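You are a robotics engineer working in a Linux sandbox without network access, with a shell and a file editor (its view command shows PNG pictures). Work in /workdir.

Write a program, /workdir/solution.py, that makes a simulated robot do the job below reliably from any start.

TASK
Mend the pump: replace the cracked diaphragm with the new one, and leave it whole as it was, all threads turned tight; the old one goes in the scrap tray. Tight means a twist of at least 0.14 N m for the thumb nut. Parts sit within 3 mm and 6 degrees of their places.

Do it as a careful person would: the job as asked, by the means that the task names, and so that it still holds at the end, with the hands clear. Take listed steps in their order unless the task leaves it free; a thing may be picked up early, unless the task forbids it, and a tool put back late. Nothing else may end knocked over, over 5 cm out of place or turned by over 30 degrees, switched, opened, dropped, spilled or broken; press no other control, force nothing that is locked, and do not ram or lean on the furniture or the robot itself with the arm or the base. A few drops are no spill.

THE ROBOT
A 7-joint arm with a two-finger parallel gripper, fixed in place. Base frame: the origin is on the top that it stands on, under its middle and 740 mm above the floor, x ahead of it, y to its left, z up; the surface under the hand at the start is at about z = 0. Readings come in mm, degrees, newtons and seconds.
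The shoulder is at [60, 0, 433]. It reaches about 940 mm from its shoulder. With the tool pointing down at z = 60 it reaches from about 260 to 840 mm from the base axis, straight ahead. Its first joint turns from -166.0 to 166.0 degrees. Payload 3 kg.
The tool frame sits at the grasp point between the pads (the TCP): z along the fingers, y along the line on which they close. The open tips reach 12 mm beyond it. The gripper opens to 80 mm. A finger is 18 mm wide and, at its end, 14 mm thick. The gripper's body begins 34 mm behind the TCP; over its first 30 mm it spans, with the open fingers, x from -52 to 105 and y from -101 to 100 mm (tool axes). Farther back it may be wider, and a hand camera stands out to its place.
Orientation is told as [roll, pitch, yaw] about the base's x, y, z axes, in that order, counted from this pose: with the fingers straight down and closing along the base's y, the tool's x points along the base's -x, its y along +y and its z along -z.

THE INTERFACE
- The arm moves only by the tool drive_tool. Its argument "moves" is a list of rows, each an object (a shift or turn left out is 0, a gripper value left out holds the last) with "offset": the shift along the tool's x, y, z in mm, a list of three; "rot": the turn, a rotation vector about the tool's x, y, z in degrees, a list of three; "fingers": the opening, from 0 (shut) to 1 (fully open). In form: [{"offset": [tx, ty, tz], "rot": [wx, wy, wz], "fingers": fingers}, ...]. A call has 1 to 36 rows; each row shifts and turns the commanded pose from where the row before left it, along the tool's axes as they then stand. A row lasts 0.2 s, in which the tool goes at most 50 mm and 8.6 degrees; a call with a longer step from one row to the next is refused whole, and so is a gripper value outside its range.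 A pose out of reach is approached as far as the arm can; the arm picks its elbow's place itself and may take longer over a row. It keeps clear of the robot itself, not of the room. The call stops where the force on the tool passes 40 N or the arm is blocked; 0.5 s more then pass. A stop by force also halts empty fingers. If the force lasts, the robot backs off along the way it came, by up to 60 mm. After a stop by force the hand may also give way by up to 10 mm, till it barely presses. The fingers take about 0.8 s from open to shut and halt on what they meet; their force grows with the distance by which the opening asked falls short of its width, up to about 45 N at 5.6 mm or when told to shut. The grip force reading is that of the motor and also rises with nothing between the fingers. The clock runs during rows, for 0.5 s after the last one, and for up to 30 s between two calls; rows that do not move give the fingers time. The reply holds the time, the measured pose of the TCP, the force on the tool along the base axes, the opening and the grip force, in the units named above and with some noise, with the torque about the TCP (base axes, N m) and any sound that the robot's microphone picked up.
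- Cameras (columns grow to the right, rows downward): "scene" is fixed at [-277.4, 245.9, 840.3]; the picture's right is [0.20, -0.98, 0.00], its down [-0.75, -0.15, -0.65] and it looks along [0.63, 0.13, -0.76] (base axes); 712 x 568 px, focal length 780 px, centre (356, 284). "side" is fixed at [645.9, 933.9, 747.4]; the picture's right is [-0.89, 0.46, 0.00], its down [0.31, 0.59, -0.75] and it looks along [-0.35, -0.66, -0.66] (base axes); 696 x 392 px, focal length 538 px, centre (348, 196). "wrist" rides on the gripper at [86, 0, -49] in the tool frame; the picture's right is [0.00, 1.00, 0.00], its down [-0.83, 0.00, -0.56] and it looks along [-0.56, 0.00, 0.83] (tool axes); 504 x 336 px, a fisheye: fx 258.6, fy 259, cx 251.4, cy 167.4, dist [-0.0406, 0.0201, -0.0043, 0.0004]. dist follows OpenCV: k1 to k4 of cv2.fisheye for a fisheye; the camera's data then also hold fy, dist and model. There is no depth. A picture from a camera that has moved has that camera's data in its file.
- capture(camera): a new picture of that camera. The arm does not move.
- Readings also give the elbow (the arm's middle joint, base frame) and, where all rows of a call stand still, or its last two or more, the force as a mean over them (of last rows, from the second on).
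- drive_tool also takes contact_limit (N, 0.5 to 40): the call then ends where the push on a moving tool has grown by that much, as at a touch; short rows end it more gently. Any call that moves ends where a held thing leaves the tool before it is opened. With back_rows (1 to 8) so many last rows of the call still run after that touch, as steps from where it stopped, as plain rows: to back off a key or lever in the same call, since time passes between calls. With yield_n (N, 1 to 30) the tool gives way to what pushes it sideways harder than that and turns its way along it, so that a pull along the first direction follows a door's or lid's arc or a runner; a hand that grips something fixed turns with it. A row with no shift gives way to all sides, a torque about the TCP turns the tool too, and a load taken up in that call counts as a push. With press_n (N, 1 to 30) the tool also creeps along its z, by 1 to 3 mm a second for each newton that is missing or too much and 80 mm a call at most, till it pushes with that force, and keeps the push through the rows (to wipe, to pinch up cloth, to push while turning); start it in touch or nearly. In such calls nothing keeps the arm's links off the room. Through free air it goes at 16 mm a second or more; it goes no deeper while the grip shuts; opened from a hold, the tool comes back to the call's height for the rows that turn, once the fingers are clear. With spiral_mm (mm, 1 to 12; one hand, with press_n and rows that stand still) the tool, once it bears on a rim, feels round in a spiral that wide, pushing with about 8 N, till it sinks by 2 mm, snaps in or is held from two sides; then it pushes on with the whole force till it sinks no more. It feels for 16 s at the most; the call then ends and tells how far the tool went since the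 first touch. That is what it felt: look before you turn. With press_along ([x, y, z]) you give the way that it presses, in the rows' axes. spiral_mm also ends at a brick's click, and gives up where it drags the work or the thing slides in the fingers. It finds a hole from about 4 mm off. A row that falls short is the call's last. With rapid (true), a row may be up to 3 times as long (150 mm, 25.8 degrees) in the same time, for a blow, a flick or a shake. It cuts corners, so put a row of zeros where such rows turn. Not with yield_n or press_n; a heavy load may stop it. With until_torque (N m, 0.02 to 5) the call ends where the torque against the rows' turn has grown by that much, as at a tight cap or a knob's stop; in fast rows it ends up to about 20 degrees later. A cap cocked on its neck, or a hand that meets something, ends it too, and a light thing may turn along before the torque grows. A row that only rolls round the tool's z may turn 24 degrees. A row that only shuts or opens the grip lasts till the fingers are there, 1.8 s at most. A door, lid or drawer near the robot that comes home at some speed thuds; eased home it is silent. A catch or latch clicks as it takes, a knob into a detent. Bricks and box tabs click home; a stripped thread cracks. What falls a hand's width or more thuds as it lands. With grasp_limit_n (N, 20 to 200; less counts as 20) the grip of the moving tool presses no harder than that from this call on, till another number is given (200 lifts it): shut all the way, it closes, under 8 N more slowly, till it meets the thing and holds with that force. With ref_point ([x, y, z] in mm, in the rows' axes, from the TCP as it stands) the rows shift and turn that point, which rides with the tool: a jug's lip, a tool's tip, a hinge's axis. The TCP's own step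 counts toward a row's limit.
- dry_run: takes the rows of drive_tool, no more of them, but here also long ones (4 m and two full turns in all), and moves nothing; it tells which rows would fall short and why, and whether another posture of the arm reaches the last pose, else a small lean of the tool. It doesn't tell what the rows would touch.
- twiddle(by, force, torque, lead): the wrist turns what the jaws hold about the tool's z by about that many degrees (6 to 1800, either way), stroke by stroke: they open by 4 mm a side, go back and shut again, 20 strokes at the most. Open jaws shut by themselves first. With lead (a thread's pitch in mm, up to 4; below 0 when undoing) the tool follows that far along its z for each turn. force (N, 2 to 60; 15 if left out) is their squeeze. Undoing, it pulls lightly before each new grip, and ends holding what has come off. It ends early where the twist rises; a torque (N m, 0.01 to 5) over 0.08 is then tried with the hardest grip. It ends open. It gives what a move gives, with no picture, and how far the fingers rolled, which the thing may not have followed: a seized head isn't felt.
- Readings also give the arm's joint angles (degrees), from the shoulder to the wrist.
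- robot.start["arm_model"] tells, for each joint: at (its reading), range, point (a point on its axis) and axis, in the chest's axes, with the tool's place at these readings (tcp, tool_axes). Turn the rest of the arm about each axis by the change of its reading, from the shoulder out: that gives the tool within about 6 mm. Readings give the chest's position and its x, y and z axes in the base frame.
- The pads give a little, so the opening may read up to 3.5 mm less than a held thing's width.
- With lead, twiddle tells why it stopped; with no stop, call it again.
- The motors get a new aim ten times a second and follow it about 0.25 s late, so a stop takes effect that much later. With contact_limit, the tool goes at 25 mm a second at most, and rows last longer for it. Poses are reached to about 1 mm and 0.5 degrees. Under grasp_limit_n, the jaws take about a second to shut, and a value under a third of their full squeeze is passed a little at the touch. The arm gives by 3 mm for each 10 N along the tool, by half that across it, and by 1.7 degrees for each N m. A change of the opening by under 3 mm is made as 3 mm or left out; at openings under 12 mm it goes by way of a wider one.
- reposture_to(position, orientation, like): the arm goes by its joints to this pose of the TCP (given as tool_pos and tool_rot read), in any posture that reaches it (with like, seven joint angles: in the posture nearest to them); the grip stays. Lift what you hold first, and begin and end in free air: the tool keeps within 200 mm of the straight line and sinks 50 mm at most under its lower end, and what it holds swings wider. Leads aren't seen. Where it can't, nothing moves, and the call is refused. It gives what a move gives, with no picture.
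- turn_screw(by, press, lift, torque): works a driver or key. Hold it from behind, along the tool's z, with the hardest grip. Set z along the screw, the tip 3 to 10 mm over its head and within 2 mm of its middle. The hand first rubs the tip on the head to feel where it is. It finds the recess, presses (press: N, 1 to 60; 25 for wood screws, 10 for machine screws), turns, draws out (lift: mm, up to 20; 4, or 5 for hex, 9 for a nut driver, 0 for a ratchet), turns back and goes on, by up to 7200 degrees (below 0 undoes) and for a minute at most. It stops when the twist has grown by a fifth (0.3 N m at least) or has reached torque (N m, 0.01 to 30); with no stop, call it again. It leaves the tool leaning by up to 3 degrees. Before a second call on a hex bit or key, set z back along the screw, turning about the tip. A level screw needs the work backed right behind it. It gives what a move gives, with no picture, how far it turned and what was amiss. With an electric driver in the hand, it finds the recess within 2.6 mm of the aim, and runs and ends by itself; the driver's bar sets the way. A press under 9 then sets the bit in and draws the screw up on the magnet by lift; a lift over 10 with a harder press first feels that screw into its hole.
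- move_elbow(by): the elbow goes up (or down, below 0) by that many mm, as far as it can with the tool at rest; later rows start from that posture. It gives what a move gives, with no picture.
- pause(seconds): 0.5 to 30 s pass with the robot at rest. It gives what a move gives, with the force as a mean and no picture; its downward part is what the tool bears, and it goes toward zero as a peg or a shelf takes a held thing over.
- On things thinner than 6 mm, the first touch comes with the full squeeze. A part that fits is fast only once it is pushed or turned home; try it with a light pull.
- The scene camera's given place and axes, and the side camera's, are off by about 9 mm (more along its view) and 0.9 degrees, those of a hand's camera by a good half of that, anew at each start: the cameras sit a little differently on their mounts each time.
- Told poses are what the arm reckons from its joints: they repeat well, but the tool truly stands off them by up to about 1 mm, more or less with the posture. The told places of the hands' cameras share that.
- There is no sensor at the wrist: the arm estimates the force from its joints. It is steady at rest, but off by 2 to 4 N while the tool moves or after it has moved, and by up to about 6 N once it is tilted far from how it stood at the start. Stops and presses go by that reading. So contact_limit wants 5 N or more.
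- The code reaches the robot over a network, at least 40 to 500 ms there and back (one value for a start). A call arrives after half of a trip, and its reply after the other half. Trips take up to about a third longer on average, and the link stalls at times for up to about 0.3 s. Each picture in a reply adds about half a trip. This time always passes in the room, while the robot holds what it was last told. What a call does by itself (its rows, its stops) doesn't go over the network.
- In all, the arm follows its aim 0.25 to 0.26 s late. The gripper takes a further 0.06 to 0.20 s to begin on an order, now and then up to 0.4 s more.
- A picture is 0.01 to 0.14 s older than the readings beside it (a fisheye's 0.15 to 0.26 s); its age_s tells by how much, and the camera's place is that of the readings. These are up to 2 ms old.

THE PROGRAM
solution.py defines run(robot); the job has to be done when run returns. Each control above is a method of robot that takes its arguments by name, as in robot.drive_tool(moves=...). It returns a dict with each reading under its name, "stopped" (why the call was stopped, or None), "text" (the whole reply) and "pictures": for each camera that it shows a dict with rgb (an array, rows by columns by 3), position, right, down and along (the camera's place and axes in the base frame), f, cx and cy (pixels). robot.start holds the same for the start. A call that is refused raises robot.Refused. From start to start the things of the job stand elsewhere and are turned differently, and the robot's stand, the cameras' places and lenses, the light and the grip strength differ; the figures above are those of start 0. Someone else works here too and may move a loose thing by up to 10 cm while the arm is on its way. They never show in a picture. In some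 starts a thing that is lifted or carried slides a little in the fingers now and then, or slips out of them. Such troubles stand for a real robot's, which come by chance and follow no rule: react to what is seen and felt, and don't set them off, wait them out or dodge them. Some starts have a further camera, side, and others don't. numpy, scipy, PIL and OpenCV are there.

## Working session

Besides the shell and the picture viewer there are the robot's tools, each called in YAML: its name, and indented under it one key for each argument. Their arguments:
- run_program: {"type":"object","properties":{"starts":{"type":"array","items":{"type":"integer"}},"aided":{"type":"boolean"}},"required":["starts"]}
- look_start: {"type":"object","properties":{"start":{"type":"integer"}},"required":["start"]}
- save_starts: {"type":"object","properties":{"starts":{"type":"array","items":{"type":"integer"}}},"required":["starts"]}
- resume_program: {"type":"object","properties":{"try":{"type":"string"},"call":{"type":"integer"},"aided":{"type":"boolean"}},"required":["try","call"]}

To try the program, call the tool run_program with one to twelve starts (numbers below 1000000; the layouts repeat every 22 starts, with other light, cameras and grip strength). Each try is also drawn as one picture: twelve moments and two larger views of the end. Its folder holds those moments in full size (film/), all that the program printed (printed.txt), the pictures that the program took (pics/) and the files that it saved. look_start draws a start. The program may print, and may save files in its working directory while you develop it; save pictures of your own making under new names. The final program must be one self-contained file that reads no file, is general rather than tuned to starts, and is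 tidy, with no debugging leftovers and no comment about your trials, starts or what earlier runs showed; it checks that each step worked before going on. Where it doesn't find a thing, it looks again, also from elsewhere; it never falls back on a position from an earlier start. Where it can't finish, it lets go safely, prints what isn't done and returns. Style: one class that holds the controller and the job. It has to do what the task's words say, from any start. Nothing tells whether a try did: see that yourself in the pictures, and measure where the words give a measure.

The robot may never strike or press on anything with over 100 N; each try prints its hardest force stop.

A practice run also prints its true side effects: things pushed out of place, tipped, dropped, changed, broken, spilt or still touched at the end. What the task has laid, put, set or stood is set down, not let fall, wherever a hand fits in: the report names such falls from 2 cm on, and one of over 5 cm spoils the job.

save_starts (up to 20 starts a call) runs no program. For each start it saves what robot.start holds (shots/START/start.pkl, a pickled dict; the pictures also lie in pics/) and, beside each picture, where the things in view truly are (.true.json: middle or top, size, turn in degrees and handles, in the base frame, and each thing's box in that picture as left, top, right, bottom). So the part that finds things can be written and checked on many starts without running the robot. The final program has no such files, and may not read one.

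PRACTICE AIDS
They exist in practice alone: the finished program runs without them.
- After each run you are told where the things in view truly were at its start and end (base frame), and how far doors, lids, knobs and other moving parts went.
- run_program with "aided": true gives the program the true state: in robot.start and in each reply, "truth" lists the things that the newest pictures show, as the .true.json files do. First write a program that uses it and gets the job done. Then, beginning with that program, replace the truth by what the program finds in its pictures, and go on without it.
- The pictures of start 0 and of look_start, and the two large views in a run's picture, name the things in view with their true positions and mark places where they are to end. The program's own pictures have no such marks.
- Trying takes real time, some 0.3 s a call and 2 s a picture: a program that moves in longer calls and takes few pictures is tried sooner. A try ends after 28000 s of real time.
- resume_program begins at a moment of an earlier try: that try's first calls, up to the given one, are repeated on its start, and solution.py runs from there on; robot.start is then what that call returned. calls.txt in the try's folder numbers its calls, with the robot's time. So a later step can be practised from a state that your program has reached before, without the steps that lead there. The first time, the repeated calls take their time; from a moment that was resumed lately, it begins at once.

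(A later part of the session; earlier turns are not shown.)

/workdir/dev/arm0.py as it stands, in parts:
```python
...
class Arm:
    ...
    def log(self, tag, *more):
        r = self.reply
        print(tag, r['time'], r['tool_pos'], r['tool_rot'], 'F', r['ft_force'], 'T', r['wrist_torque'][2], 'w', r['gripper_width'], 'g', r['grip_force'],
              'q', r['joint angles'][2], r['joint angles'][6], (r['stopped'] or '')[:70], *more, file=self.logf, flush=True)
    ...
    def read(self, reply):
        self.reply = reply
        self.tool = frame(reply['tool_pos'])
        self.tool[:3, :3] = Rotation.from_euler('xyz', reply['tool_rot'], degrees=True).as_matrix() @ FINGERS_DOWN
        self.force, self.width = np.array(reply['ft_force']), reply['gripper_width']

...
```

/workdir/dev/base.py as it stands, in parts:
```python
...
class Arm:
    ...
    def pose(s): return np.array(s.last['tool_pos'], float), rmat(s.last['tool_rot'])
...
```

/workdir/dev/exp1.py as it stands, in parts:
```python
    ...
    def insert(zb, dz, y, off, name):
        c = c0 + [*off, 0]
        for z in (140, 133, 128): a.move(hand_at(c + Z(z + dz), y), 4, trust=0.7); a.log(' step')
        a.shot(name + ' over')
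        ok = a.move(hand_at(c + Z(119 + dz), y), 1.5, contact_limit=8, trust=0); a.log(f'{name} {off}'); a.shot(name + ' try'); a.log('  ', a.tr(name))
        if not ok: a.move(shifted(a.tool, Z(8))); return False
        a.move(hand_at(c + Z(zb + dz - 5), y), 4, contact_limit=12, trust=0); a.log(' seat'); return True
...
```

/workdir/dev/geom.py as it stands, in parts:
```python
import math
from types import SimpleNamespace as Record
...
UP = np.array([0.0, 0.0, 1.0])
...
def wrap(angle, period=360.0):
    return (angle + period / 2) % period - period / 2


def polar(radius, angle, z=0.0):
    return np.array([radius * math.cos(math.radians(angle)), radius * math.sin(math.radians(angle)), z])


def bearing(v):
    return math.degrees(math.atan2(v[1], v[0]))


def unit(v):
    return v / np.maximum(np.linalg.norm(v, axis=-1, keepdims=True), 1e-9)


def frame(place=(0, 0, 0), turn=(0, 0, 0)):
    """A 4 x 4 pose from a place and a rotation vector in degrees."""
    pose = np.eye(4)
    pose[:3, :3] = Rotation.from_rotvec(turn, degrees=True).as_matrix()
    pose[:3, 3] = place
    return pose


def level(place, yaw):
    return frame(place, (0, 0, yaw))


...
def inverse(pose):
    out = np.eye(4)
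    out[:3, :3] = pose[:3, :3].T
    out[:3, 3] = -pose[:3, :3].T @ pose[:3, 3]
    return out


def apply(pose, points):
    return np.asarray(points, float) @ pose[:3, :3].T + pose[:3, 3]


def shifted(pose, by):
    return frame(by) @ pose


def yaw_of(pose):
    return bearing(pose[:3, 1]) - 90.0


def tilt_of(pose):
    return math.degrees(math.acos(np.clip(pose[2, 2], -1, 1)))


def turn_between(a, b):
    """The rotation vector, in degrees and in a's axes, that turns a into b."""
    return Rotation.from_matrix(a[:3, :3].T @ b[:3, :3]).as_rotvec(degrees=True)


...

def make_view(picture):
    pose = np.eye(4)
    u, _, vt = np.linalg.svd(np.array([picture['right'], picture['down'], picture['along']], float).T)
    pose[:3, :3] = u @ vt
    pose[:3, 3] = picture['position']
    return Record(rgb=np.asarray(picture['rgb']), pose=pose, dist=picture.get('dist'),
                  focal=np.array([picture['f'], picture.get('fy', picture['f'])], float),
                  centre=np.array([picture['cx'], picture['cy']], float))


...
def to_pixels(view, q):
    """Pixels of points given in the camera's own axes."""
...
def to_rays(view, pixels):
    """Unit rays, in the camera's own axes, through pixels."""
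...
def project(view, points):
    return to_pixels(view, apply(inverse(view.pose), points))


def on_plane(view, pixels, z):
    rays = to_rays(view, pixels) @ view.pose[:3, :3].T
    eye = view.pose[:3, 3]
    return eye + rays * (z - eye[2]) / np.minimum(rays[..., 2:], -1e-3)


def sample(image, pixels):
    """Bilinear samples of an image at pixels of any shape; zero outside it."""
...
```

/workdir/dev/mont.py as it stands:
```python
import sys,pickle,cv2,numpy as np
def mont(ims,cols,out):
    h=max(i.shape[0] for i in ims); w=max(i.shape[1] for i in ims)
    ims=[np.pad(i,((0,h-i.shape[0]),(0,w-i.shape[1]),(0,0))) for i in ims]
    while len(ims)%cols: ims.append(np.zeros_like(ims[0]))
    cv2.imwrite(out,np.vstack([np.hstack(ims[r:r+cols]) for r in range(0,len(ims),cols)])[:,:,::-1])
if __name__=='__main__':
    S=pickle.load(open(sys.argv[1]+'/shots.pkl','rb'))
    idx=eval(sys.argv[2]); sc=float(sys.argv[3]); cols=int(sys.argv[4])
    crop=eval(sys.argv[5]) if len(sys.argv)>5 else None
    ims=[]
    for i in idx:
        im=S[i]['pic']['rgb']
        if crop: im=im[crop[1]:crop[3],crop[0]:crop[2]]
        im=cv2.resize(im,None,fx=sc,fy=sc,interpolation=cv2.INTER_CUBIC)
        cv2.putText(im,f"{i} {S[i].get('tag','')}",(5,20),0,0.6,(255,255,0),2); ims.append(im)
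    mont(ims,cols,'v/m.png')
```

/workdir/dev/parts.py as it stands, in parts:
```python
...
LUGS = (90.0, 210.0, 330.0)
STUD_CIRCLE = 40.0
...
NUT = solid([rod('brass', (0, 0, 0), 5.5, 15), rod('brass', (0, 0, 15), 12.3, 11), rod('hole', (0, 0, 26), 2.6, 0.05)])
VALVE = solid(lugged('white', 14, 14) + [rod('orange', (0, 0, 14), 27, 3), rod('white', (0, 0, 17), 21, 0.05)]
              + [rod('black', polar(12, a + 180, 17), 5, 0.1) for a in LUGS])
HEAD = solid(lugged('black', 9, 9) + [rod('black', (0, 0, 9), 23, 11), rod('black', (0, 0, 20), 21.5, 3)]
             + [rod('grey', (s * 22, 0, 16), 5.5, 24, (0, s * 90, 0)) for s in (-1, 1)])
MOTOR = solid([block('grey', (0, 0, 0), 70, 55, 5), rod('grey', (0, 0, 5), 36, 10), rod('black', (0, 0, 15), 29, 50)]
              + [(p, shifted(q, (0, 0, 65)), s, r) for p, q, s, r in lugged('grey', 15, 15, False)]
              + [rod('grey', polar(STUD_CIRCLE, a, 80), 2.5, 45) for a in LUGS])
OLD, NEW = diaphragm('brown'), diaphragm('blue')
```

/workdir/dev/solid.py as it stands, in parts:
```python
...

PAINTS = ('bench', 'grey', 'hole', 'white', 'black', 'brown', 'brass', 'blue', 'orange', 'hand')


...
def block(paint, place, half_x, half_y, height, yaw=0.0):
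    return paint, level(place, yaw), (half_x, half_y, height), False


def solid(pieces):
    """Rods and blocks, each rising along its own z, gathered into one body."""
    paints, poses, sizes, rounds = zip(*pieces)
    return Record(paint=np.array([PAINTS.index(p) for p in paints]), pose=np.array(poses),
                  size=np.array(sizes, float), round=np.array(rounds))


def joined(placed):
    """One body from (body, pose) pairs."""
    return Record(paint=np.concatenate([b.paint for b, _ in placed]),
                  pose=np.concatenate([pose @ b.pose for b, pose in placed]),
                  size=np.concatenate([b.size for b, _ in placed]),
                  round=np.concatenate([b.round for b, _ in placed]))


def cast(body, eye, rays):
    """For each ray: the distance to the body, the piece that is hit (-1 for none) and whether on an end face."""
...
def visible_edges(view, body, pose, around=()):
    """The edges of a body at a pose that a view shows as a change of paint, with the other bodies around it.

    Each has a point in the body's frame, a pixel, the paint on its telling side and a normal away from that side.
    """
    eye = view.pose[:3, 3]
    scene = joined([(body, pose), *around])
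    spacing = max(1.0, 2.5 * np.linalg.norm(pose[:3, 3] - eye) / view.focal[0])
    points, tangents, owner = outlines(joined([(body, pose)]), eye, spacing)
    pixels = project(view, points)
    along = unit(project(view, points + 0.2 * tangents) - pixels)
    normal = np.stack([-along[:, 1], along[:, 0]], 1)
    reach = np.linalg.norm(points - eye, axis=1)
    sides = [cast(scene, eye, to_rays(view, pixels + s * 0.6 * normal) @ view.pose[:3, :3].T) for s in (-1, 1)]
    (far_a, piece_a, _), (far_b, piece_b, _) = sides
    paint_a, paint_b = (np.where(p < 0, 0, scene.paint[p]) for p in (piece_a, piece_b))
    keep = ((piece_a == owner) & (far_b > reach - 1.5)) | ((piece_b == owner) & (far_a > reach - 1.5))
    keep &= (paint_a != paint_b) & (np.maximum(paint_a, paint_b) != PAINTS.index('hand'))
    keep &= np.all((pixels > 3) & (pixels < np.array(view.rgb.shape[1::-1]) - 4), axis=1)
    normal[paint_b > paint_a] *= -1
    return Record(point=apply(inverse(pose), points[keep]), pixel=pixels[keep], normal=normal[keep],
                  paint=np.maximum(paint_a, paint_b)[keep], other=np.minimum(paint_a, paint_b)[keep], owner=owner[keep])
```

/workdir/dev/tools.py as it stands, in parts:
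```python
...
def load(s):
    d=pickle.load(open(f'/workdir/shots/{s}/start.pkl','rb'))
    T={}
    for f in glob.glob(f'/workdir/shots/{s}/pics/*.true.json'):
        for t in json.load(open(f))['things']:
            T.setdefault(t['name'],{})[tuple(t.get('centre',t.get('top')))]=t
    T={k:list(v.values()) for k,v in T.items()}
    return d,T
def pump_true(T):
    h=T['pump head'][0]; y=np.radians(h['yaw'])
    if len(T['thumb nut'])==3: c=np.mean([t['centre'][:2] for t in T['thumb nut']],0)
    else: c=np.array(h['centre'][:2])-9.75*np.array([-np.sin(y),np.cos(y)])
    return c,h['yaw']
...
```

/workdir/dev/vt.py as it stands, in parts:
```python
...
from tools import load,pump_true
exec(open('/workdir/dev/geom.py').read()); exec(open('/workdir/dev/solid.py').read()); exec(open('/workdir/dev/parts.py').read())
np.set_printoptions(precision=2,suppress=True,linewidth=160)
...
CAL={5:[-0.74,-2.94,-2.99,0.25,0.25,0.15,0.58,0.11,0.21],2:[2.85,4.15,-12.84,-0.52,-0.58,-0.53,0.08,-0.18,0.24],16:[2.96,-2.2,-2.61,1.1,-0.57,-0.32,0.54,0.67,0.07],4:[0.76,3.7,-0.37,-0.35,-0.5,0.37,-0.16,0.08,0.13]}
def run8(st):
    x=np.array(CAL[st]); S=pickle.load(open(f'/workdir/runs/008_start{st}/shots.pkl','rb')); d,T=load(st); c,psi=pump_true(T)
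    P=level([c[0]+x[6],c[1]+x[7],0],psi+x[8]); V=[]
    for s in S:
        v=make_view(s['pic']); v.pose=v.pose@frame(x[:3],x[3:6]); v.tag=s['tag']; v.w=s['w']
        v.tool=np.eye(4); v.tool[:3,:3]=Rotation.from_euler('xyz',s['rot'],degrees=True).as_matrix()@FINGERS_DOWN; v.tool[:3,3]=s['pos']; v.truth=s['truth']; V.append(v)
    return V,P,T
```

```bash
cd /workdir && cat > dev/brief.py <<'E'
import re,sys
prev=None; line=''
for l in open(sys.argv[1]):
    m=re.match(r'(.*?) ([\d.]+) \[(.*?)\] \[(.*?)\] F \[(.*?)\] T (\S+) w (\S+) g (\S+) q (\S+) (\S+)(.*)',l)
    if not m: continue
    tag=m[1].strip().split()[0]; y=re.search(r'\], (-?[\d.]+), (\d+)\)',m[11]); fz=m[5].split(',')[2].strip(); z=m[3].split(',')[2].strip()
    if tag in('undo','step'): s=f"{float(m[4].split(',')[2]):.0f}/{y[1][:-2] if y else ''}:{m[6]}"
    elif tag in('stroke','pull'): s=f"{fz}N,{m[6]}"
    else: s=f"t{m[2]} z{z} yaw{m[4].split(',')[2]} Fz{fz} T{m[6]} g{m[8]} {m[11][:150]}"
    if tag==prev and tag in('undo','step','stroke','pull'): line+=' | '+s
    else: print(line); line=tag+' '+s
    prev=tag
print(line)
E
for s in 5 2 4; do echo == $s; python3 dev/brief.py runs/012_start$s/log.txt | cut -c1-900; done
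```

```text
== 5

at t8.4 z146.6 yaw -79.6 Fz-0.3 T0.09 g0.0  
pull -11.1N,0.06 | -2.4N,0.01
touch t84.9 z147.7 yaw -175.8 Fz-1.7 T-0.01 g38.4  stopped in row 7: the force on the tool changed by as much as was aske ([500.0, 55.0, 135.0], -146.0, 0)
stroke -1.8N,0.06 | 2.1N,-0.05 | 2.0N,-0.08 | -0.5N,0.04 | -1.1N,0.1 | -1.9N,0.13 | 0.0N,-0.03
7 t137.2 z146.6 yaw -176.0 Fz-1.5 T-0.14 g0.1   ([500.0, 55.0, 131.0], 165.0, 0)
twiddle t166.6 z145.1 yaw -39.3 Fz-0.2 T-0.02 g0.0  the twist at the wrist rose to the torque asked for 296.0 4 ([500.0, 55.0, 131.0], -145.0, 0)
at t174.5 z147.0 yaw -87.7 Fz-1.9 T0.13 g0.0  
pull -10.5N,-0.04 | -1.4N,-0.03
touch t249.7 z148.4 yaw 176.6 Fz-1.7 T-0.01 g38.5  stopped in row 7: the force on the tool changed by as much as was aske ([465.0, -5.0, 135.0], -152.0, 0)
stroke -0.1N,0.07 | 1.8N,0.11 | -0.4N,0.22 | 0.2N,0.01 | 1.5N,0.19 | 1.5N,0.07 | 3.0N,0.08
7 t302.6 z146.3 yaw 176.0 Fz-2.5 T-0.09 g0.0   ([465.0, -5.0, 131.0], 157.0, 0)
twiddle t351.7 z146.4 yaw -32.3 Fz-2.0 T-0.07 g0.0  the twist at the wrist rose to the torque asked for 436.0 6 ([465.0, -5.0, 131.0], -151.0, 0)
at t359.6 z147.0 yaw -87.6 Fz-1.9 T0.17 g0.0  
pull -11.7N,0.06 | -2.2N,0.09
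touch t433.9 z149.0 yaw 176.1 Fz-1.0 T0.14 g39.2  stopped in row 7: the force on the tool changed by as much as was aske ([535.0, -5.0, 135.0], -161.0, 0)
stroke -2.9N,-0.06 | 1.6N,-0.13 | 0.5N,-0.03 | -0.7N,-0.01 | -0.1N,-0.03 | 2.6N,0.03 | 1.2N,-0.07
7 t486.4 z146.3 yaw 175.8 Fz-1.5 T-0.12 g0.1   ([535.0, -5.0, 131.0], 150.0, 0)
twiddle t526.0 z145.5 yaw -117.7 Fz-0.4 T0.03 g0.0  the twist at the wrist rose to the torque asked for 337.0 5 ([535.0, -5.0, 131.0], -160.0, 0)
== 2

at t7.3 z147.7 yaw -54.6 Fz-1.2 T-0.21 g0.2  
undo -52/:-0.35 | -49/:-0.45 | -46/-126:-0.09 | -43/:-0.35 | -40/:-0.18 | -37/-117:-0.34 | -34/:-0.15 | -30/:-0.03 | -28/-108:-0.04 | -24/:-0.08 | -21/:-0.13 | -18/-99:-0.13
pull -8.2N,-0.1 | -1.6N,-0.11
touch t90.3 z148.7 yaw -150.8 Fz0.3 T-0.33 g40.2  stopped in row 9: the force on the tool changed by as much as was aske ([499.0, 279.0, 136.0], 121.0, 5)
stroke 1.2N,-0.16 | 0.0N,0.05 | 1.4N,-0.01 | 0.5N,-0.08 | -1.9N,-0.13 | -0.3N,-0.22 | -1.8N,0.03
7 t141.0 z146.4 yaw -150.8 Fz-1.1 T-0.1 g0.0   ([499.0, 279.0, 131.0], 77.0, 0)
step -163/64:-0.23 | -175/52:-0.18 | 173/40:-0.2 | 161/28:-0.25 | 149/16:-0.02 | 137/4:-0.23 | 125/-8:-0.23 | 113/-20:0.01 | 101/-32:-0.16 | 89/-44:-0.09 | 77/-56:-0.18 | 65/-68:-0.09 | 53/-81:-0.1 | 41/-92:-0.26 | 29/-105:-0.08 | 17/-116:-0.16 | 5/-129:-0.17 | -7/-140:-0.26 | -19/-153:-0.25 | -31/-165:-0.14 | -43/-177:-0.15 | -55/171:-0.19 | -163/159:-0.11 | -175/147:-0.13 | 174/135:-0.08 | 161/123:-0.13 | 149/111:-0.15 | 137/98:-0.21 | 126/87:-0.1 | 113/74:-0.24 | 101/62:0.01 | 90/50:-0.27 | 78/38:-0.2 | 66/27:0.14 | 54/15:-0.02 | 42/13:-0.1 | 30/13:-0.07 | 18/13:0.07 | 6/13:-0.2 | -6/13:0.22 | -18/13:0.1 | -30/13:0.06 | -42/13:0.2 | -54/13:-0.07 | -162/13:0.14 | -175/13:-0.05 | 174/13:0.4 | 162/13:0.01 | 150/13:-0.28 | 138/13:0.04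 | 126/13:0.06 | 114/13:0.3 | 101/13:0.06 | 90/13:0.13 | 78/13:0.21 | 66/13:-0.03 | 54/13:0.19 | 42/13:0.0 | 30/13:-0.12 | 18/13:0.11 | 5/13:-0.06 | -6/13:0.
at t227.2 z146.3 yaw -47.3 Fz1.2 T0.04 g0.1  
pull -8.9N,-0.16 | -0.7N,-0.09
touch t299.7 z147.8 yaw -143.5 Fz-0.4 T-0.06 g40.5  stopped in row 7: the force on the tool changed by as much as was aske ([481.0, 346.0, 135.0], 79.0, 0)
stroke 0.6N,-0.18 | -0.8N,-0.04 | 0.3N,-0.08 | 2.7N,-0.03 | 2.3N,-0.05 | 2.8N,-0.26 | 0.6N,-0.07
7 t350.6 z146.8 yaw -143.8 Fz0.9 T-0.21 g0.0   ([481.0, 346.0, 131.0], 29.0, 0)
hard t354.3 z146.2 yaw -48.3 Fz-1.2 T0.03 g18.6   ([481.0, 346.0, 131.0], 123.0, 0) [] []
hard t361.9 z145.9 yaw -48.3 Fz3.0 T-0.05 g18.6   ([481.0, 346.0, 131.0], 78.0, 0) [] []
hard t369.4 z145.6 yaw -48.0 Fz0.3 T-0.2 g20.2   ([481.0, 346.0, 131.0], 78.0, 0) [] []
at t382.8 z146.8 yaw -48.0 Fz1.4 T-0.03 g0.1  
pull -10.5N,-0.06 | -0.5N,-0.13
touch t454.1 z147.7 yaw -144.6 Fz0.1 T0.0 g39.8  stopped in row 7: the force on the tool changed by as much as was aske ([432.0, 297.0, 135.0], 83.0, 0)
stroke 0.3N,0.0 | 2.1N,-0.03 | 3.3N,-0.02 | 1.9N,-0.05 | 1.0N,-0.06 | 2.5N,-0.06 | 3.2N,-0.1
7 t505.6 z146.4 yaw -145.0 Fz-0.9 T-0.12 g0.0   ([432.0, 297.0, 131.0], 30.0, 0)
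hard t508.9 z146.1 yaw -48.8 Fz-1.1 T-0.21 g40.0   ([432.0, 297.0, 131.0], 125.0, 0) [] []
hard t516.1 z145.7 yaw -48.8 Fz0.1 T-0.05 g39.9   ([432.0, 297.0, 131.0], 82.0, 0) [] []
hard t523.3 z145.5 yaw -49.2 Fz0.2 T-0.08 g39.8   ([432.0, 297.0, 131.0], 82.0, 0) [] []
== 4

at t8.6 z147.2 yaw -34.2 Fz1.7 T-0.2 g0.0  
undo -32/:-0.29 | -29/:-0.37 | -26/49:-0.44 | -23/:-0.43 | -20/:-0.37 | -17/58:-0.31 | -14/:-0.38 | -11/:-0.08 | -8/67:-0.01 | -4/:-0.07 | -2/:-0.06 | 2/76:-0.13
pull -10.5N,-0.28 | -1.7N,-0.22
touch t104.2 z148.0 yaw -130.7 Fz1.8 T-0.08 g42.2  stopped in row 7: the force on the tool changed by as much as was aske ([279.0, 286.0, 135.0], -68.0, 0)
stroke 1.0N,-0.11 | 0.0N,-0.14 | 0.8N,-0.22 | 1.6N,-0.27 | -0.9N,-0.12 | 0.3N,-0.24 | -0.4N,-0.17
7 t160.5 z146.9 yaw -130.8 Fz-0.8 T-0.16 g0.1   ([279.0, 286.0, 131.0], -112.0, 0)
step -143/-125:-0.15 | -155/-137:-0.29 | -167/-149:-0.11 | -179/-161:-0.13 | 169/-173:-0.19 | 157/175:-0.34 | 145/163:-0.22 | 133/151:-0.3 | 121/139:-0.27 | 109/127:-0.16 | 97/115:-0.24 | 85/102:-0.19 | 73/90:-0.2 | 61/79:-0.21 | 49/66:-0.07 | 38/54:-0.29 | 25/42:-0.21 | 13/30:-0.15 | 1/18:-0.16 | -11/6:-0.17 | -23/-6:-0.36 | -35/-18:-0.22 | -142/-31:-0.26 | -155/-43:-0.31 | -166/-55:-0.23 | -178/-66:0.12 | 170/-70:-0.02 | 158/-70:0.05 | 146/-70:0.27 | 134/-70:-0.14 | 122/-70:0.15 | 110/-70:0.27 | 98/-70:-0.12 | 86/-70:0.16 | 74/-70:-0.15 | 62/-70:0.09 | 50/-70:0.02 | 38/-70:-0.19 | 26/-70:0.28 | 14/-70:0.0 | 2/-70:0.42 | -10/-70:0.03 | -22/-70:-0.07 | -34/-70:0.07 | -142/-70:-0.11 | -154/-70:0.2 | -166/-70:0.07 | -178/-70:0.1 | 170/-70:0.0 | 158/-70:-0.02 | 146/-70:0.0 | 134/-70:-0.12 | 122/-70:0.2 | 110/-70:0.08 | 98/-70:-0.13 | 86/-70:0.16 | 74/-70:0.11 | 62/-70:0.15 | 50/-70:-0.09 | 
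at t281.6 z147.7 yaw -44.3 Fz0.3 T-0.26 g0.1  
pull -12.6N,-0.04 | -1.1N,-0.32
touch t359.5 z148.1 yaw -140.0 Fz-0.6 T-0.04 g41.9  stopped in row 7: the force on the tool changed by as much as was aske ([297.0, 220.0, 135.0], -108.0, 0)
stroke -0.6N,-0.24 | 4.8N,0.04 | 3.0N,-0.17 | 7.7N,-0.13 | -0.8N,-0.09 | 0.6N,-0.23 | 1.7N,-0.11
7 t416.4 z146.4 yaw -140.6 Fz0.1 T-0.12 g0.2   ([297.0, 220.0, 131.0], -151.0, 0)
until t427.3 z145.9 yaw -45.0 Fz-2.8 T-0.15 g41.7   ([297.0, 220.0, 131.0], -57.0, 0)
until t436.1 z147.5 yaw -172.7 Fz-1.2 T-0.04 g41.9  stopped in row 5: the torque grew by the amount asked; the commanded p ([297.0, 220.0, 131.0], -92.0, 0)
at t450.2 z147.1 yaw -43.7 Fz0.4 T-0.05 g0.0  
pull -10.5N,-0.03 | -2.7N,-0.12
touch t526.8 z147.8 yaw -139.7 Fz0.0 T-0.19 g41.8  stopped in row 9: the force on the tool changed by as much as was aske ([346.0, 269.0, 135.0], -109.0, 0)
stroke 0.7N,-0.13 | 3.0N,-0.1 | 2.2N,-0.12 | -0.9N,-0.21 | 3.1N,-0.16 | 2.7N,-0.14 | 3.2N,-0.18
7 t583.0 z147.1 yaw -140.3 Fz-0.6 T-0.11 g0.1   ([346.0, 269.0, 131.0], -160.0, 0)
until t588.9 z146.2 yaw -44.3 Fz0.2 T-0.3 g41.7   ([346.0, 269.0, 131.0], -62.0, 0)
until t597.0 z146.5 yaw 169.0 Fz-0.3 T-0.1 g42.1  stopped in row 4: the torque grew by the amount asked; the commanded p ([346.0, 269.0, 131.0], -92.0, 0)
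```

```bash
cd /workdir
cat > /tmp/m1.py <<'E'
import sys; sys.path.insert(0,'/workdir/dev')
from vt import *
def feat(rgb):
    rgb=rgb.astype(np.float32)+3
    top=rgb.max(2); neutral=rgb[(rgb.min(2)>0.75*top)&(top>60)]
    rgb=rgb/np.median(neutral,0); m=rgb.mean(2)
    return np.dstack([np.log(m),(rgb[...,0]-rgb[...,1])/(m+.1),(rgb[...,1]-rgb[...,2])/(m+.1)]),np.median(neutral,0)
acc={}
for st in (5,2,16,4):
    V,P,T=run8(st); print(st,[int(feat(V[i].rgb)[1][1]) for i in range(0,52,4)],feat(V[0].rgb)[1])
    full=[(MOTOR,P),(OLD,shifted(P,(0,0,80))),(VALVE,shifted(P,(0,0,92))),(HEAD,shifted(P,(0,0,109)))]+[(NUT,P@frame(polar(40,a,118))) for a in LUGS]
    for idx,items in (((1,2,3),full),((16,17,18),full[:4]),((26,27,28),full[:3]),((36,37,38),full[:2])):
        for i in idx:
            v=V[i]; F,_=feat(v.rgb); g=np.stack(np.meshgrid(np.arange(150,350),np.arange(20,240)),-1).reshape(-1,2)
            sc=joined(items); d,p,e=cast(sc,v.pose[:3,3],to_rays(v,g)@v.pose[:3,:3].T); pt=np.where(p<0,0,sc.paint[p]).reshape(220,200)
            for k in np.unique(pt):
                m=ndimage.binary_erosion(pt==k,iterations=2)
                acc.setdefault(PAINTS[k],[]).append(F[20:240,150:350][m])
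for k,a in acc.items():
    a=np.concatenate(a)
    if len(a): print(k,len(a),np.percentile(a,10,0),np.median(a,0),np.percentile(a,90,0))
B=[];Y=[]
for s in range(22):
    d,T=load(s)
    for cam in ('wrist','scene'):
        v=make_view(d['pictures'][cam]); F,_=feat(v.rgb)
        b=F[(F[...,2]<-.4)&(F[...,1]<-.3)]; y=F[(F[...,2]>.9)]
        if len(b)>50:B.append(np.median(b,0))
        if len(y)>1000:Y.append(np.median(y,0))
print('blue',np.percentile(B,[5,50,95],0)); print('yellow',np.percentile(Y,[5,50,95],0))
E
python3 /tmp/m1.py
```

```text
5 [138, 107, 118, 123, 113, 117, 98, 114, 118, 109, 108, 106, 114] [132. 138. 138.]
2 [118, 113, 113, 114, 117, 110, 118, 114, 121, 107, 107, 97, 107] [117. 118. 116.]
16 [123, 115, 114, 125, 112, 114, 127, 111, 125, 114, 103, 106, 107] [120. 123. 119.]
4 [129, 111, 111, 115, 113, 116, 110, 121, 123, 113, 102, 111, 111] [123. 129. 130.]
bench 842290 [-0.27 -0.01 -0.01] [-0.04 -0.   -0.  ] [0.08 0.01 0.01]
grey 484788 [-0.66 -0.03 -0.03] [-0.25 -0.01 -0.02] [-0.07  0.01 -0.01]
hole 752 [-3.51  0.08 -0.  ] [-2.85  0.28  0.12] [-2.32  0.43  0.3 ]
white 79534 [-0.26  0.02  0.01] [0.25 0.03 0.03] [0.39 0.07 0.04]
black 194593 [-1.78 -0.01 -0.04] [-1.13  0.01 -0.01] [-0.61  0.04  0.01]
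brown 79534 [-1.02  0.23  0.21] [-0.59  0.27  0.25] [-0.47  0.3   0.27]
brass 53960 [-1.05  0.23  0.44] [-0.48  0.3   0.55] [-0.02  0.32  0.58]
orange 19838 [-0.45  0.79  0.39] [-0.29  0.86  0.45] [-0.2   0.91  0.51]
blue [[-0.84 -0.36 -0.66]
 [-0.55 -0.35 -0.63]
 [-0.41 -0.32 -0.6 ]]
yellow [[-0.38  0.24  0.92]
 [-0.2   0.27  0.93]
 [-0.17  0.3   0.93]]
```

```bash
cd /workdir && python3 - <<'E'
s=open('dev/solid.py').read()
s=s.replace("""PAINTS = ('bench', 'grey', 'hole', 'white', 'black', 'brown', 'brass', 'blue', 'orange', 'hand')
""","""# Paints as (brightness, red against green, green against blue); the later of two tells more about their edge.
COLOURS = {'bench': (-0.02, 0, 0), 'grey': (-0.08, 0, 0), 'white': (0.11, 0.03, 0.03), 'black': (-0.4, 0, 0),
           'hole': (-0.55, 0, 0), 'brown': (-0.2, 0.27, 0.25), 'yellow': (-0.1, 0.26, 0.88), 'brass': (-0.1, 0.3, 0.55),
           'blue': (-0.2, -0.35, -0.63), 'orange': (-0.1, 0.86, 0.45), 'hand': (0, 0, 0)}
PAINTS = tuple(COLOURS)
PALETTE = np.array(list(COLOURS.values()))
""")
s=s.replace("""    Each has a point in the body's frame, a pixel, the paint on its telling side and a normal away from that side.
""","""    Each has a point in the body's frame, a pixel, a normal and the change of colour along that normal.
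""")
s=s.replace("""    keep &= (paint_a != paint_b) & (np.maximum(paint_a, paint_b) != PAINTS.index('hand'))
""","""    change = PALETTE[paint_b] - PALETTE[paint_a]
    keep &= (np.linalg.norm(change, axis=1) > 0.1) & (np.maximum(paint_a, paint_b) != PAINTS.index('hand'))
""")
s=s.replace("""    normal[paint_b > paint_a] *= -1
    return Record(point=apply(inverse(pose), points[keep]), pixel=pixels[keep], normal=normal[keep],
                  paint=np.maximum(paint_a, paint_b)[keep], other=np.minimum(paint_a, paint_b)[keep], owner=owner[keep])
""","""    return Record(point=apply(inverse(pose), points[keep]), pixel=pixels[keep], normal=normal[keep], change=change[keep])
""")
s=s.replace("scene = joined([(body, pose), *around])","scene = joined([(body, pose), *around, *view.hand])")
s=s.replace("; the later of two tells more about their edge.",", all measured against the bench.")
s=s.rstrip()+'''


def distances(body, points):
    """How far each point lies outside the body; below zero within it."""
    q = np.einsum('nmj,mjk->nmk', points[:, None] - body.pose[:, :3, 3], body.pose[:, :3, :3])
    across = np.where(body.round, np.hypot(q[..., 0], q[..., 1]) - body.size[:, 0],
                      (np.abs(q[..., :2]) - body.size[:, :2]).max(-1))
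    return np.maximum(across, np.maximum(-q[..., 2], q[..., 2] - body.size[:, 2])).min(1)


'''
open('dev/solid.py','w').write(s)
g=open('dev/geom.py').read()
g=g.replace('''def make_view(picture):
    pose''','''def colour_of(rgb):
    """Brightness and two hues of each pixel, against the picture's middling grey."""
    rgb = np.asarray(rgb, np.float32)[..., :3] + 3
    top = rgb.max(2)
    neutral = (rgb.min(2) > 0.75 * top) & (top > 60)
    rgb = rgb / (np.median(rgb[neutral], 0) if neutral.any() else 128)
    mean = rgb.mean(2)
    return np.dstack([0.35 * np.log(mean), *(-np.diff(rgb, axis=2).transpose(2, 0, 1) / (mean + 0.1))])


def make_view(picture):
    pose''')
g=g.replace("return Record(rgb=np.asarray(picture['rgb']), pose=pose, dist=picture.get('dist'),","return Record(colour=colour_of(picture['rgb']), pose=pose, hand=[], dist=picture.get('dist'),")
open('dev/geom.py','w').write(g)
s=open('dev/solid.py').read().replace("view.rgb.shape","view.colour.shape"); open('dev/solid.py','w').write(s)
E
cat >> dev/parts.py <<'E'
TRAY = solid([block('yellow', (0, 0, 0), 75, 65, 28)])
PUMP = joined([(MOTOR, frame()), (OLD, frame(80 * UP)), (VALVE, frame(92 * UP)), (HEAD, frame(109 * UP))]
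              + [(NUT, frame(polar(STUD_CIRCLE, a, 118))) for a in LUGS])


def hand(opening):
    """The gripper in the tool's frame."""
    pieces = [block('hand', (0, 0, -100), 32, 102, 66), block('hand', (-39, 0, -100), 14, 18, 66)]
    for side in (-1, 1):
        pieces += [block('hand', (0, side * (opening / 2 + 7), -12), 9.5, 7, 24),
                   block('hand', (0, side * (opening / 2 + 17), -34), 11, 13, 25)]
    return solid(pieces)


E
cat > dev/sight.py <<'E'
# ---------------------------------------------------------------- finding solids in pictures

ON_A_TOP = (30, 30, 0, 0, 0, 30)
LOOSE = (10, 10, 4, 6, 6, 10)


def blobs(view, paint, least=12):
    """The middle pixel and the area of each patch of a paint."""
    colour = cv2.GaussianBlur(view.colour, (0, 0), 0.8)
    if paint == 'black':
        mask = (colour[..., 0] < -0.23) & (np.abs(colour[..., 1:]).max(2) < 0.12)
    else:
        hue, wanted = colour[..., 1:], np.array(COLOURS[paint][1:])
        strength = np.linalg.norm(hue, axis=2)
        mask = (strength > 0.6 * np.linalg.norm(wanted)) & (hue @ unit(wanted) > 0.975 * strength)
        mask &= (strength < 1.35 * np.linalg.norm(wanted)) & (colour[..., 0] > -0.6)
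    mask = cv2.morphologyEx(mask.astype(np.uint8), cv2.MORPH_CLOSE, np.ones((3, 3), np.uint8))
    _, _, stats, middles = cv2.connectedComponentsWithStats(mask)
    return [(m, area) for m, area in zip(middles[1:], stats[1:, cv2.CC_STAT_AREA]) if area >= least]


def patches(view, paint, z, across):
    """Where patches of a paint lie if they are at a height, for those whose width in mm is in a range."""
    found = []
    for pixel, area in blobs(view, paint):
        place = on_plane(view, pixel, z)
        width = 2 * math.sqrt(area / math.pi) * np.linalg.norm(place - view.pose[:3, 3]) / view.focal[0]
        if across[0] < width < across[1]:
            found.append(place)
    return found


def best_shift(view, edges, reach):
    """The shift in pixels that lays the edges best on the picture, and how well."""
    if len(edges.pixel) < 12:
        return np.zeros(2), 0.0
    if not hasattr(view, 'slope'):
        view.slope = np.stack(np.gradient(cv2.GaussianBlur(view.colour, (0, 0), 1.6), axis=(1, 0)), 2)
    few = slice(None, None, len(edges.pixel) // 160 + 1)
    steps = np.arange(-reach, reach + 1, 2)
    shifts = np.stack(np.meshgrid(steps, steps), -1).reshape(-1, 2)
    at = np.clip(np.rint(edges.pixel[few]).astype(int)[:, None] + shifts, 0, np.array(view.colour.shape[1::-1]) - 1)
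    wanted = edges.change[few] / (edges.change[few] ** 2).sum(1, keepdims=True)
    match = np.einsum('nsjk,nj,nk->ns', view.slope[at[..., 1], at[..., 0]], edges.normal[few], wanted, optimize=True)
    score = np.clip(match / 0.12, -0.5, 1).mean(0)
    return shifts[score.argmax()], score.max()


def trace(view, edges, reach, shift=(0, 0)):
    """For each edge: the pixel along its normal where the picture shows its change of colour, and how clearly."""
    steps = np.arange(-reach - 3, reach + 3.1, 0.5)
    colours = sample(view.colour, (edges.pixel + shift)[:, None] + steps[:, None] * edges.normal[:, None])
    signal = np.einsum('nsk,nk->ns', colours, edges.change / (edges.change ** 2).sum(1, keepdims=True))
    rise = 6.0 * ndimage.gaussian_filter1d(signal, 1.6, axis=1, order=1, mode='nearest')
    peak = 6 + (np.sqrt(np.maximum(rise, 0)) * (1 - 0.3 * (steps / reach) ** 2))[:, 6:-6].argmax(1)
    before, at, after = (rise[np.arange(len(peak)), peak + k] for k in (-1, 0, 1))
    fine = np.clip(0.5 * (before - after) / np.minimum(before - 2 * at + after, -1e-6), -1, 1)
    return edges.pixel + shift + (steps[peak] + 0.5 * fine)[:, None] * edges.normal, np.clip(2.5 * at - 0.25, 0, 1)


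def fit(views, body, pose, around=(), freedom=ON_A_TOP, reaches=(5, 3, 2), mount_freedom=(0,) * 6, roam=0):
    """Fits a body's pose, and on request the camera's mount, to the edges in views.

    The freedoms are the likely shifts and turns in mm and degrees. The score is the share of edges that are borne out.
    """
    sigma = np.array([*freedom, *mount_freedom], float)
    free = np.flatnonzero(sigma)

    def unpack(values):
        x = np.zeros(12)
        x[free] = values
        moved = frame(turn=x[3:6]) @ pose
        moved[:3, 3] = pose[:3, 3] + x[:3]
        return moved, frame(x[6:9], x[9:])

    def gaps(values):
        moved, mount = unpack(values)
        return np.concatenate([((to_pixels(view, apply(inverse(view.pose @ mount) @ moved, edges.point)) - target)
                                * edges.normal).sum(1) for view, edges, target, _ in traces])

    values, score = np.zeros(len(free)), 0.0
    for reach in reaches:
        moved, mount = unpack(values)
        traces = []
        for view in views:
            edges = visible_edges(Record(**{**vars(view), 'pose': view.pose @ mount}), body, moved, around)
            shift = best_shift(view, edges, roam)[0] if roam else (0, 0)
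            traces.append((view, edges, *trace(view, edges, reach, shift)))
        clear, roam = np.concatenate([t[3] for t in traces]), 0
        if len(clear) < 15:
            return Record(pose=moved, mount=mount, score=0.0)
        values = least_squares(lambda v: np.concatenate([clear * gaps(v), v / sigma[free]]), values, loss='cauchy',
                               f_scale=0.25 * reach, x_scale=sigma[free], max_nfev=12).x
        score = float(np.mean(clear * (np.abs(gaps(values)) < 1.5)))
    moved, mount = unpack(values)
    return Record(pose=moved, mount=mount, score=score)


def search(view, body, guesses, around=(), roam=14, freedom=ON_A_TOP):
    """The best fit of a body in a view, starting from rough guesses of its pose."""
    ranked = []
    for pose in guesses:
        shift, score = best_shift(view, visible_edges(view, body, pose, around), roam)
        place = pose[:3, 3]
        ranked.append((score, shifted(pose, on_plane(view, project(view, place) + shift, place[2]) - place)))
    ranked.sort(key=lambda entry: -entry[0])
    fits = [fit([view], body, pose, around, freedom) for score, pose in ranked[:3] if score > 0.1]
    return max(fits, key=lambda f: f.score, default=Record(pose=None, score=0.0))


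def pump_in(view):
    """The best fit of the whole pump in a view, found by its triangle of brass nuts."""
    guesses, side = [], STUD_CIRCLE * math.sqrt(3)
    for a, b in itertools.permutations(patches(view, 'brass', 139, (14, 48)), 2):
        if abs(np.linalg.norm(b - a) - side) < 12:
            middle = (a + b) / 2 + polar(STUD_CIRCLE / 2, bearing(b - a) + 90, -139)
            guesses += [level(middle, bearing(b - a) + turn) for turn in (0, 120, 240)]
    return search(view, PUMP, guesses, roam=8)


E
sed -i 's/^import math$/import itertools\nimport math/' dev/geom.py
python3 - <<'E'
s=open('/workdir/dev/vt.py').read()
s=s.replace("exec(open('/workdir/dev/parts.py').read())","exec(open('/workdir/dev/parts.py').read()); exec(open('/workdir/dev/sight.py').read())\n_mv=make_view\ndef make_view(p):\n    v=_mv(p); v.rgb=np.asarray(p['rgb']); return v")
s=s.replace("v.truth=s['truth']; V.append(v)","v.truth=s['truth']; v.hand=[(hand(v.w),v.tool)]; V.append(v)")
open('/workdir/dev/vt.py','w').write(s)
E
cat > /tmp/t1.py <<'E'
import sys,time; sys.path.insert(0,'/workdir/dev')
from vt import *
for s in range(40):
    d,T=load(s); c,psi=pump_true(T); out=[]
    for cam,p in d['pictures'].items():
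        t=time.time(); v=make_view(p); f=pump_in(v)
        out.append(f"{cam[:2]} {f.score:.2f} "+("   -      " if f.pose is None else f"{np.linalg.norm(f.pose[:2,3]-c):4.0f} {wrap(yaw_of(f.pose)-psi):5.0f}")+f" {time.time()-t:.1f}s")
    print(s,' | '.join(out))
E
python3 /tmp/t1.py
```

```text
0 sc 0.89   21    -0 0.6s | wr 0.74   10    -0 0.4s | si 0.88    9    -0 0.5s
1 sc 0.86    9    -1 0.5s | wr 0.00    -       0.0s | si 0.78    9     0 0.5s
2 sc 0.85   10    -0 0.5s | wr 0.69    8   119 0.5s | si 0.77    9    -1 0.4s
3 sc 0.83   23     1 0.6s | wr 0.88    7     0 0.5s | si 0.93   13    -0 0.5s
4 sc 0.89    2    -0 0.5s | wr 0.91    6     1 0.5s | si 0.89   12     0 0.4s
5 sc 0.83   29    -1 0.5s | wr 0.78    7     0 0.4s | si 0.90    1     0 0.4s
6 sc 0.78   15    -0 0.7s | wr 0.87    4     0 0.4s | si 0.91    2    -0 0.5s
7 sc 0.77   10     0 0.6s | wr 0.60   13    -0 0.3s | si 0.83    9     0 0.4s
8 sc 0.79   14     1 0.4s | wr 0.81    8     0 0.4s | si 0.84    7     0 0.6s
9 sc 0.77   38    -1 0.6s | wr 0.74   13     0 0.4s | si 0.80    5    -0 0.4s
10 sc 0.81    8     0 0.5s | wr 0.80    4    -1 0.5s | si 0.74   12     0 0.4s
11 sc 0.82   13    -0 0.5s | wr 0.83    5    -0 0.4s | si 0.81    7    -0 0.4s
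12 sc 0.91    4    -0 0.5s | wr 0.80    9    -1 0.5s | si 0.97    4     0 0.4s
13 sc 0.79   14    -0 0.5s | wr 0.90   10    -0 0.4s | si 0.80    4    -0 0.5s
14 sc 0.87   24    -0 0.5s | wr 0.00    -       0.0s | si 0.94    4    -0 0.5s
15 sc 0.91    7    -0 0.5s | wr 0.85    9    -0 0.4s | si 0.79    3     0 0.4s
16 sc 0.89   19     0 0.5s | wr 0.80    6     0 0.5s | si 0.90    7     0 0.5s
17 sc 0.91    7    -0 0.5s | wr 0.80    8    -0 0.4s | si 0.93    7     0 0.4s
18 sc 0.84   16     0 0.5s | wr 0.74    5    -0 0.4s | si 0.81    5     0 0.5s
19 sc 0.78   25     0 0.5s | wr 0.68   10     2 0.3s | si 0.86   11    -0 0.5s
20 sc 0.80   22    -1 0.5s | wr 0.75   11     0 0.3s | si 0.93    8    -1 0.5s
21 sc 0.81   40    -0 0.7s | wr 0.95    3    -0 0.4s | si 0.87   21     0 0.4s
22 sc 0.92   23     0 0.6s | wr 0.90    8     0 0.4s | si 0.88   10    -0 0.5s
23 sc 0.84   14     0 0.6s | wr 0.87    1     0 0.5s | si 0.87    2     1 0.5s
24 sc 0.80    2    -0 0.6s | wr 0.77    7    -2 0.4s | si 0.87   17     0 0.4s
25 sc 0.80    8    -0 0.5s | wr 0.66    7    -1 0.3s | si 0.81   15   120 0.4s
26 sc 0.84   24     0 0.5s | wr 0.80    6    -0 0.4s | si 0.90    8    -0 0.5s
27 sc 0.90   13     0 0.5s | wr 0.78    4    -0 0.4s | si 0.94    7    -0 0.5s
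28 sc 0.84   31     0 0.5s | wr 0.00    -       0.0s | si 0.84   14    -1 0.5s
29 sc 0.91    8    -1 0.6s | wr 0.71   11     0 0.5s | si 0.89   10    -1 0.5s
30 sc 0.85   11    -1 0.5s | wr 0.79    7    -1 0.4s | si 0.92    6    -0 0.4s
31 sc 0.94    5    -0 0.5s | wr 0.81   10    -0 0.4s | si 0.90    5     1 0.5s
32 sc 0.81   22    -0 0.5s | wr 0.83   10    -1 0.4s | si 0.94   23    -0 0.4s
33 sc 0.83   58     1 0.5s | wr 0.76    3     0 0.5s | si 0.83    2     1 0.4s
34 sc 0.90   13     0 0.4s | wr 0.68    5    -1 0.4s | si 0.92    3    -0 0.5s
35 sc 0.86   14     0 0.6s | wr 0.79    5     0 0.4s | si 0.83    9     0 0.4s
36 sc 0.79   14     0 0.6s | wr 0.86    5    -2 0.3s | si 0.86   41     1 0.4s
37 sc 0.83    5     0 0.6s | wr 0.75   16   120 0.4s | si 0.87    4    -0 0.4s
38 sc 0.91   24     0 0.5s | wr 0.63    6     0 0.4s | si 0.87    7     0 0.4s
39 sc 0.91   21     1 0.5s | wr 0.00    -       0.0s | si 0.81    7    -1 0.4s
```

```bash
cd /workdir && cat > /tmp/t2.py <<'E'
import sys,time; sys.path.insert(0,'/workdir/dev')
from vt import *
def desc(p): return f"{p[:3,3].round(1)} yaw {yaw_of(p):.1f} tilt {tilt_of(p):.1f}"
for st in (5,2,16,4,13):
    CAL[st]=[0]*9; V,P,T=run8(st); t=time.time()
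    f=pump_in(V[0]); print(st,'true',desc(P),'first',desc(f.pose),round(f.score,2))
    fs=[fit(V[:4],PUMP,f.pose@frame(turn=(0,0,k)),reaches=(8,5,3,2),mount_freedom=(6,6,10,1,1,1),roam=16) for k in (0,120,240)]
    f=max(fs,key=lambda f:f.score); print('  ',[round(x.score,2) for x in fs],desc(f.pose),f.mount[:3,3],turn_between(np.eye(4),f.mount),f'{time.time()-t:.1f}s')
    for v in V: v.pose=v.pose@f.mount
    P=f.pose
    if st in (5,2):
      for i,v in enumerate(V):
        w=v.tag.split()
        if w[0]=='nutheld' or w[0]=='nutlow': body,g=NUT,[level(v.tool[:3,3]-UP*20,0)]
        elif w[-1] in('held','high','gripped'):
            body={'pump':HEAD,'valve':VALVE,'cracked':OLD}[w[0]]; g=[level(v.tool[:3,3]-UP*14.5,yaw_of(P))]
        else: continue
        r=fit([v],body,g[0],freedom=(3,3,5,4,4,4),reaches=(8,4,2,2),roam=10); rel=r.pose[:3,3]-v.tool[:3,3]
        print('    ',i,v.tag,f'{r.score:.2f}',(inverse(v.tool)@r.pose)[:3,3].round(1),turn_between(level((0,0,0),yaw_of(P)),r.pose).round(1), 'tooltilt',round(180-tilt_of(v.tool),1))
    pickle.dump((f.pose,f.mount),open(f'/tmp/cal{st}.pkl','wb'))
E
python3 /tmp/t2.py
```

```text
5 true [500.  15.   0.] yaw 0.0 tilt 0.0 first [505.4  15.    0. ] yaw 0.1 tilt 0.0 0.82
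   [0.78, 0.72, 0.73] [500.6  15.1   0. ] yaw 0.2 tilt 0.0 [-0.79 -3.91 -3.28] [-0.09  0.29  0.12] 2.9s
     5 nutheld 0.40 [18.8  0.9 13.7] [-1.8  0.1 -0.2] tooltilt 0.3
     6 nutlow 0.44 [ 7.8  0.4 23.3] [-0.9  1.8 -0.2] tooltilt 0.3
     9 nutheld 0.42 [19.1  0.8 12.8] [-3.   1.5 -0.1] tooltilt 0.1
     10 nutlow 0.45 [16.1  0.7 15.1] [ 1.7  0.6 -0.1] tooltilt 0.2
     13 nutheld 0.40 [18.8  0.6 12.3] [-2.6  0.5 -0.2] tooltilt 0.2
     14 nutlow 0.74 [ 0.3  0.4 29.4] [-1.   1.3 -0.1] tooltilt 0.1
     20 pump head gripped 0.71 [-2.1 -0.5 15.4] [-0.1 -1.4 -0.2] tooltilt 0.2
     21 pump head held 0.74 [-2.  -0.9 15.2] [-1.2 -2.9 -0.5] tooltilt 0.1
     22 pump head high 0.74 [-2.6 -0.2 15.8] [ 0.4 -2.  -0. ] tooltilt 0.1
     30 valve plate gripped 0.69 [ 0.4  0.2 13.4] [0.  0.2 0. ] tooltilt 0.5
     31 valve plate held 0.64 [ 0.8  0.1 13. ] [-0.2 -0.1 -0. ] tooltilt 0.5
     32 valve plate high 0.64 [-0.2 -0.4 13.1] [-0.8 -0.9 -0.1] tooltilt 0.5
     40 cracked diaphragm gripped 0.75 [ 0.3 -0.  12.6] [-0.5  0.5 -0.1] tooltilt 0.1
     41 cracked diaphragm held 0.90 [-0.3  0.1 13. ] [-0.3  0.   0.2] tooltilt 0.1
     42 cracked diaphragm high 0.95 [-0.5  0.3 12.7] [-0.1  0.   0. ] tooltilt 0.1
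2 true [470.7 307.3   0. ] yaw -135.0 tilt 0.0 first [470.7 306.4   0. ] yaw -134.9 tilt 0.0 0.49
   [0.88, 0.82, 0.81] [470.9 307.2   0. ] yaw -135.4 tilt 0.0 [  3.26   3.99 -13.75] [-0.52 -0.69  0.02] 2.6s
     5 nutheld 0.68 [-2.1  0.2 32.5] [  4.6   2.8 135.3] tooltilt 0.2
     6 nutlow 0.94 [-0.1 -0.1 31.2] [ -0.8  -4.2 135.3] tooltilt 0.1
     9 nutheld 0.67 [ 6.3  0.6 23.7] [  2.   -0.2 135.4] tooltilt 0.1
     10 nutlow 0.18 [ 7.6  4.9 11.1] [  4.1  15.9 134.8] tooltilt 0.1
     13 nutheld 0.41 [18.2  3.7  4.1] [ 27.9  13.7 132.8] tooltilt 0.2
     14 nutlow 0.89 [ 1.1  0.1 29.5] [ -0.8  -3.6 135.3] tooltilt 0.3
     20 pump head gripped 0.74 [-0.7 -0.6 15.1] [0.7 0.1 0.1] tooltilt 0.1
     21 pump head held 0.76 [-0.5 -1.  14.7] [0.8 0.  0.3] tooltilt 0.1
     22 pump head high 0.78 [-0.4 -0.8 15.2] [0.8 0.2 0.1] tooltilt 0.1
     30 valve plate gripped 0.72 [-0.  -0.8 13.8] [-0.8  1.4 -1.4] tooltilt 0.1
     31 valve plate held 0.75 [ 0.4 -0.8 13.4] [-0.4  1.3  0.9] tooltilt 0.1
     32 valve plate high 0.69 [ 0.3 -1.1 13.6] [-0.7  1.5 -1.3] tooltilt 0.1
     40 cracked diaphragm gripped 0.89 [ 0.6 -0.6 13.3] [-0.1  0.3 -0.1] tooltilt 0.0
     41 cracked diaphragm held 0.98 [ 0.8 -0.6 13.3] [-0.1  0.3 -0.4] tooltilt 0.0
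     42 cracked diaphragm high 0.99 [ 0.7 -0.4 13.3] [-0.1  0.3 -0.4] tooltilt 0.0
16 true [450. -85.   0.] yaw 0.0 tilt 0.0 first [457.4 -86.4   0. ] yaw -0.1 tilt 0.0 0.84
   [0.79, 0.73, 0.73] [450.7 -84.4   0. ] yaw -0.2 tilt 0.0 [ 2.89 -3.01 -2.41] [ 0.62 -0.5  -0.14] 2.5s
4 true [307.3 258.3   0. ] yaw 45.0 tilt 0.0 first [302.8 255.2   0. ] yaw 45.6 tilt 0.0 0.71
   [0.77, 0.72, 0.71] [307.2 258.4   0. ] yaw 45.4 tilt 0.0 [ 0.23  2.88 -0.82] [-0.65 -0.28  0.03] 2.7s
13 true [343.3 364.7   0. ] yaw 45.0 tilt 0.0 first [345.5 356.7   0. ] yaw 44.7 tilt 0.0 0.86
   [0.81, 0.76, 0.76] [343.3 364.    0. ] yaw 44.4 tilt 0.0 [5.81 2.75 0.56] [-0.39  0.1   0.41] 2.7s
```

```bash
cd /workdir && cat >> dev/vt.py <<'E'
def calibrated(st):
    CAL[st]=[0]*9; V,P,T=run8(st); P,m=pickle.load(open(f'/tmp/cal{st}.pkl','rb'))
    for v in V: v.pose=v.pose@m
    return V,P,T
def show(v,body,pose,around=(),sc=4,margin=12):
    """model edges green, traced edges red"""
    im=cv2.resize((255*(v.rgb/255.)**.7).astype(np.uint8),None,fx=sc,fy=sc,interpolation=cv2.INTER_CUBIC)
    e=visible_edges(v,body,pose,around); t,c=trace(v,e,3); f=lambda u:(int(round((u[0]+.5)*sc-.5)),int(round((u[1]+.5)*sc-.5)))
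    for u,w,k in zip(e.pixel,t,c):
        if k>.3: cv2.circle(im,f(w),1,(255,0,0),-1)
        cv2.circle(im,f(u),1,(0,255,0) if k>.3 else (0,200,255),-1)
    if not len(e.pixel): return im[:10,:10]
    a=np.maximum(e.pixel.min(0)-margin,0).astype(int)*sc; b=(e.pixel.max(0)+margin).astype(int)*sc
    return im[a[1]:b[1],a[0]:b[0]].copy()
def desc(p): return f"{p[:3,3].round(1)} yaw {yaw_of(p):.1f} tilt {tilt_of(p):.1f}"
E
cat > /tmp/t3.py <<'E'
import sys,time; sys.path.insert(0,'/workdir/dev')
from vt import *
ims=[]
for st,i,body,dz in ((2,30,VALVE,14.5),(2,31,VALVE,14.5),(5,21,HEAD,15),(2,21,HEAD,15),(5,14,NUT,30),(2,6,NUT,30)):
    V,P,T=calibrated(st); v=V[i]
    r=fit([v],body,level(v.tool[:3,3]-UP*dz,yaw_of(P)),freedom=(3,3,5,4,4,4),reaches=(8,4,2,2),roam=10); ims.append(show(v,body,r.pose,sc=4 if body is not NUT else 6))
mont(ims,2,'/workdir/v/m.png')
E
python3 /tmp/t3.py
```

```text
(no output)
```

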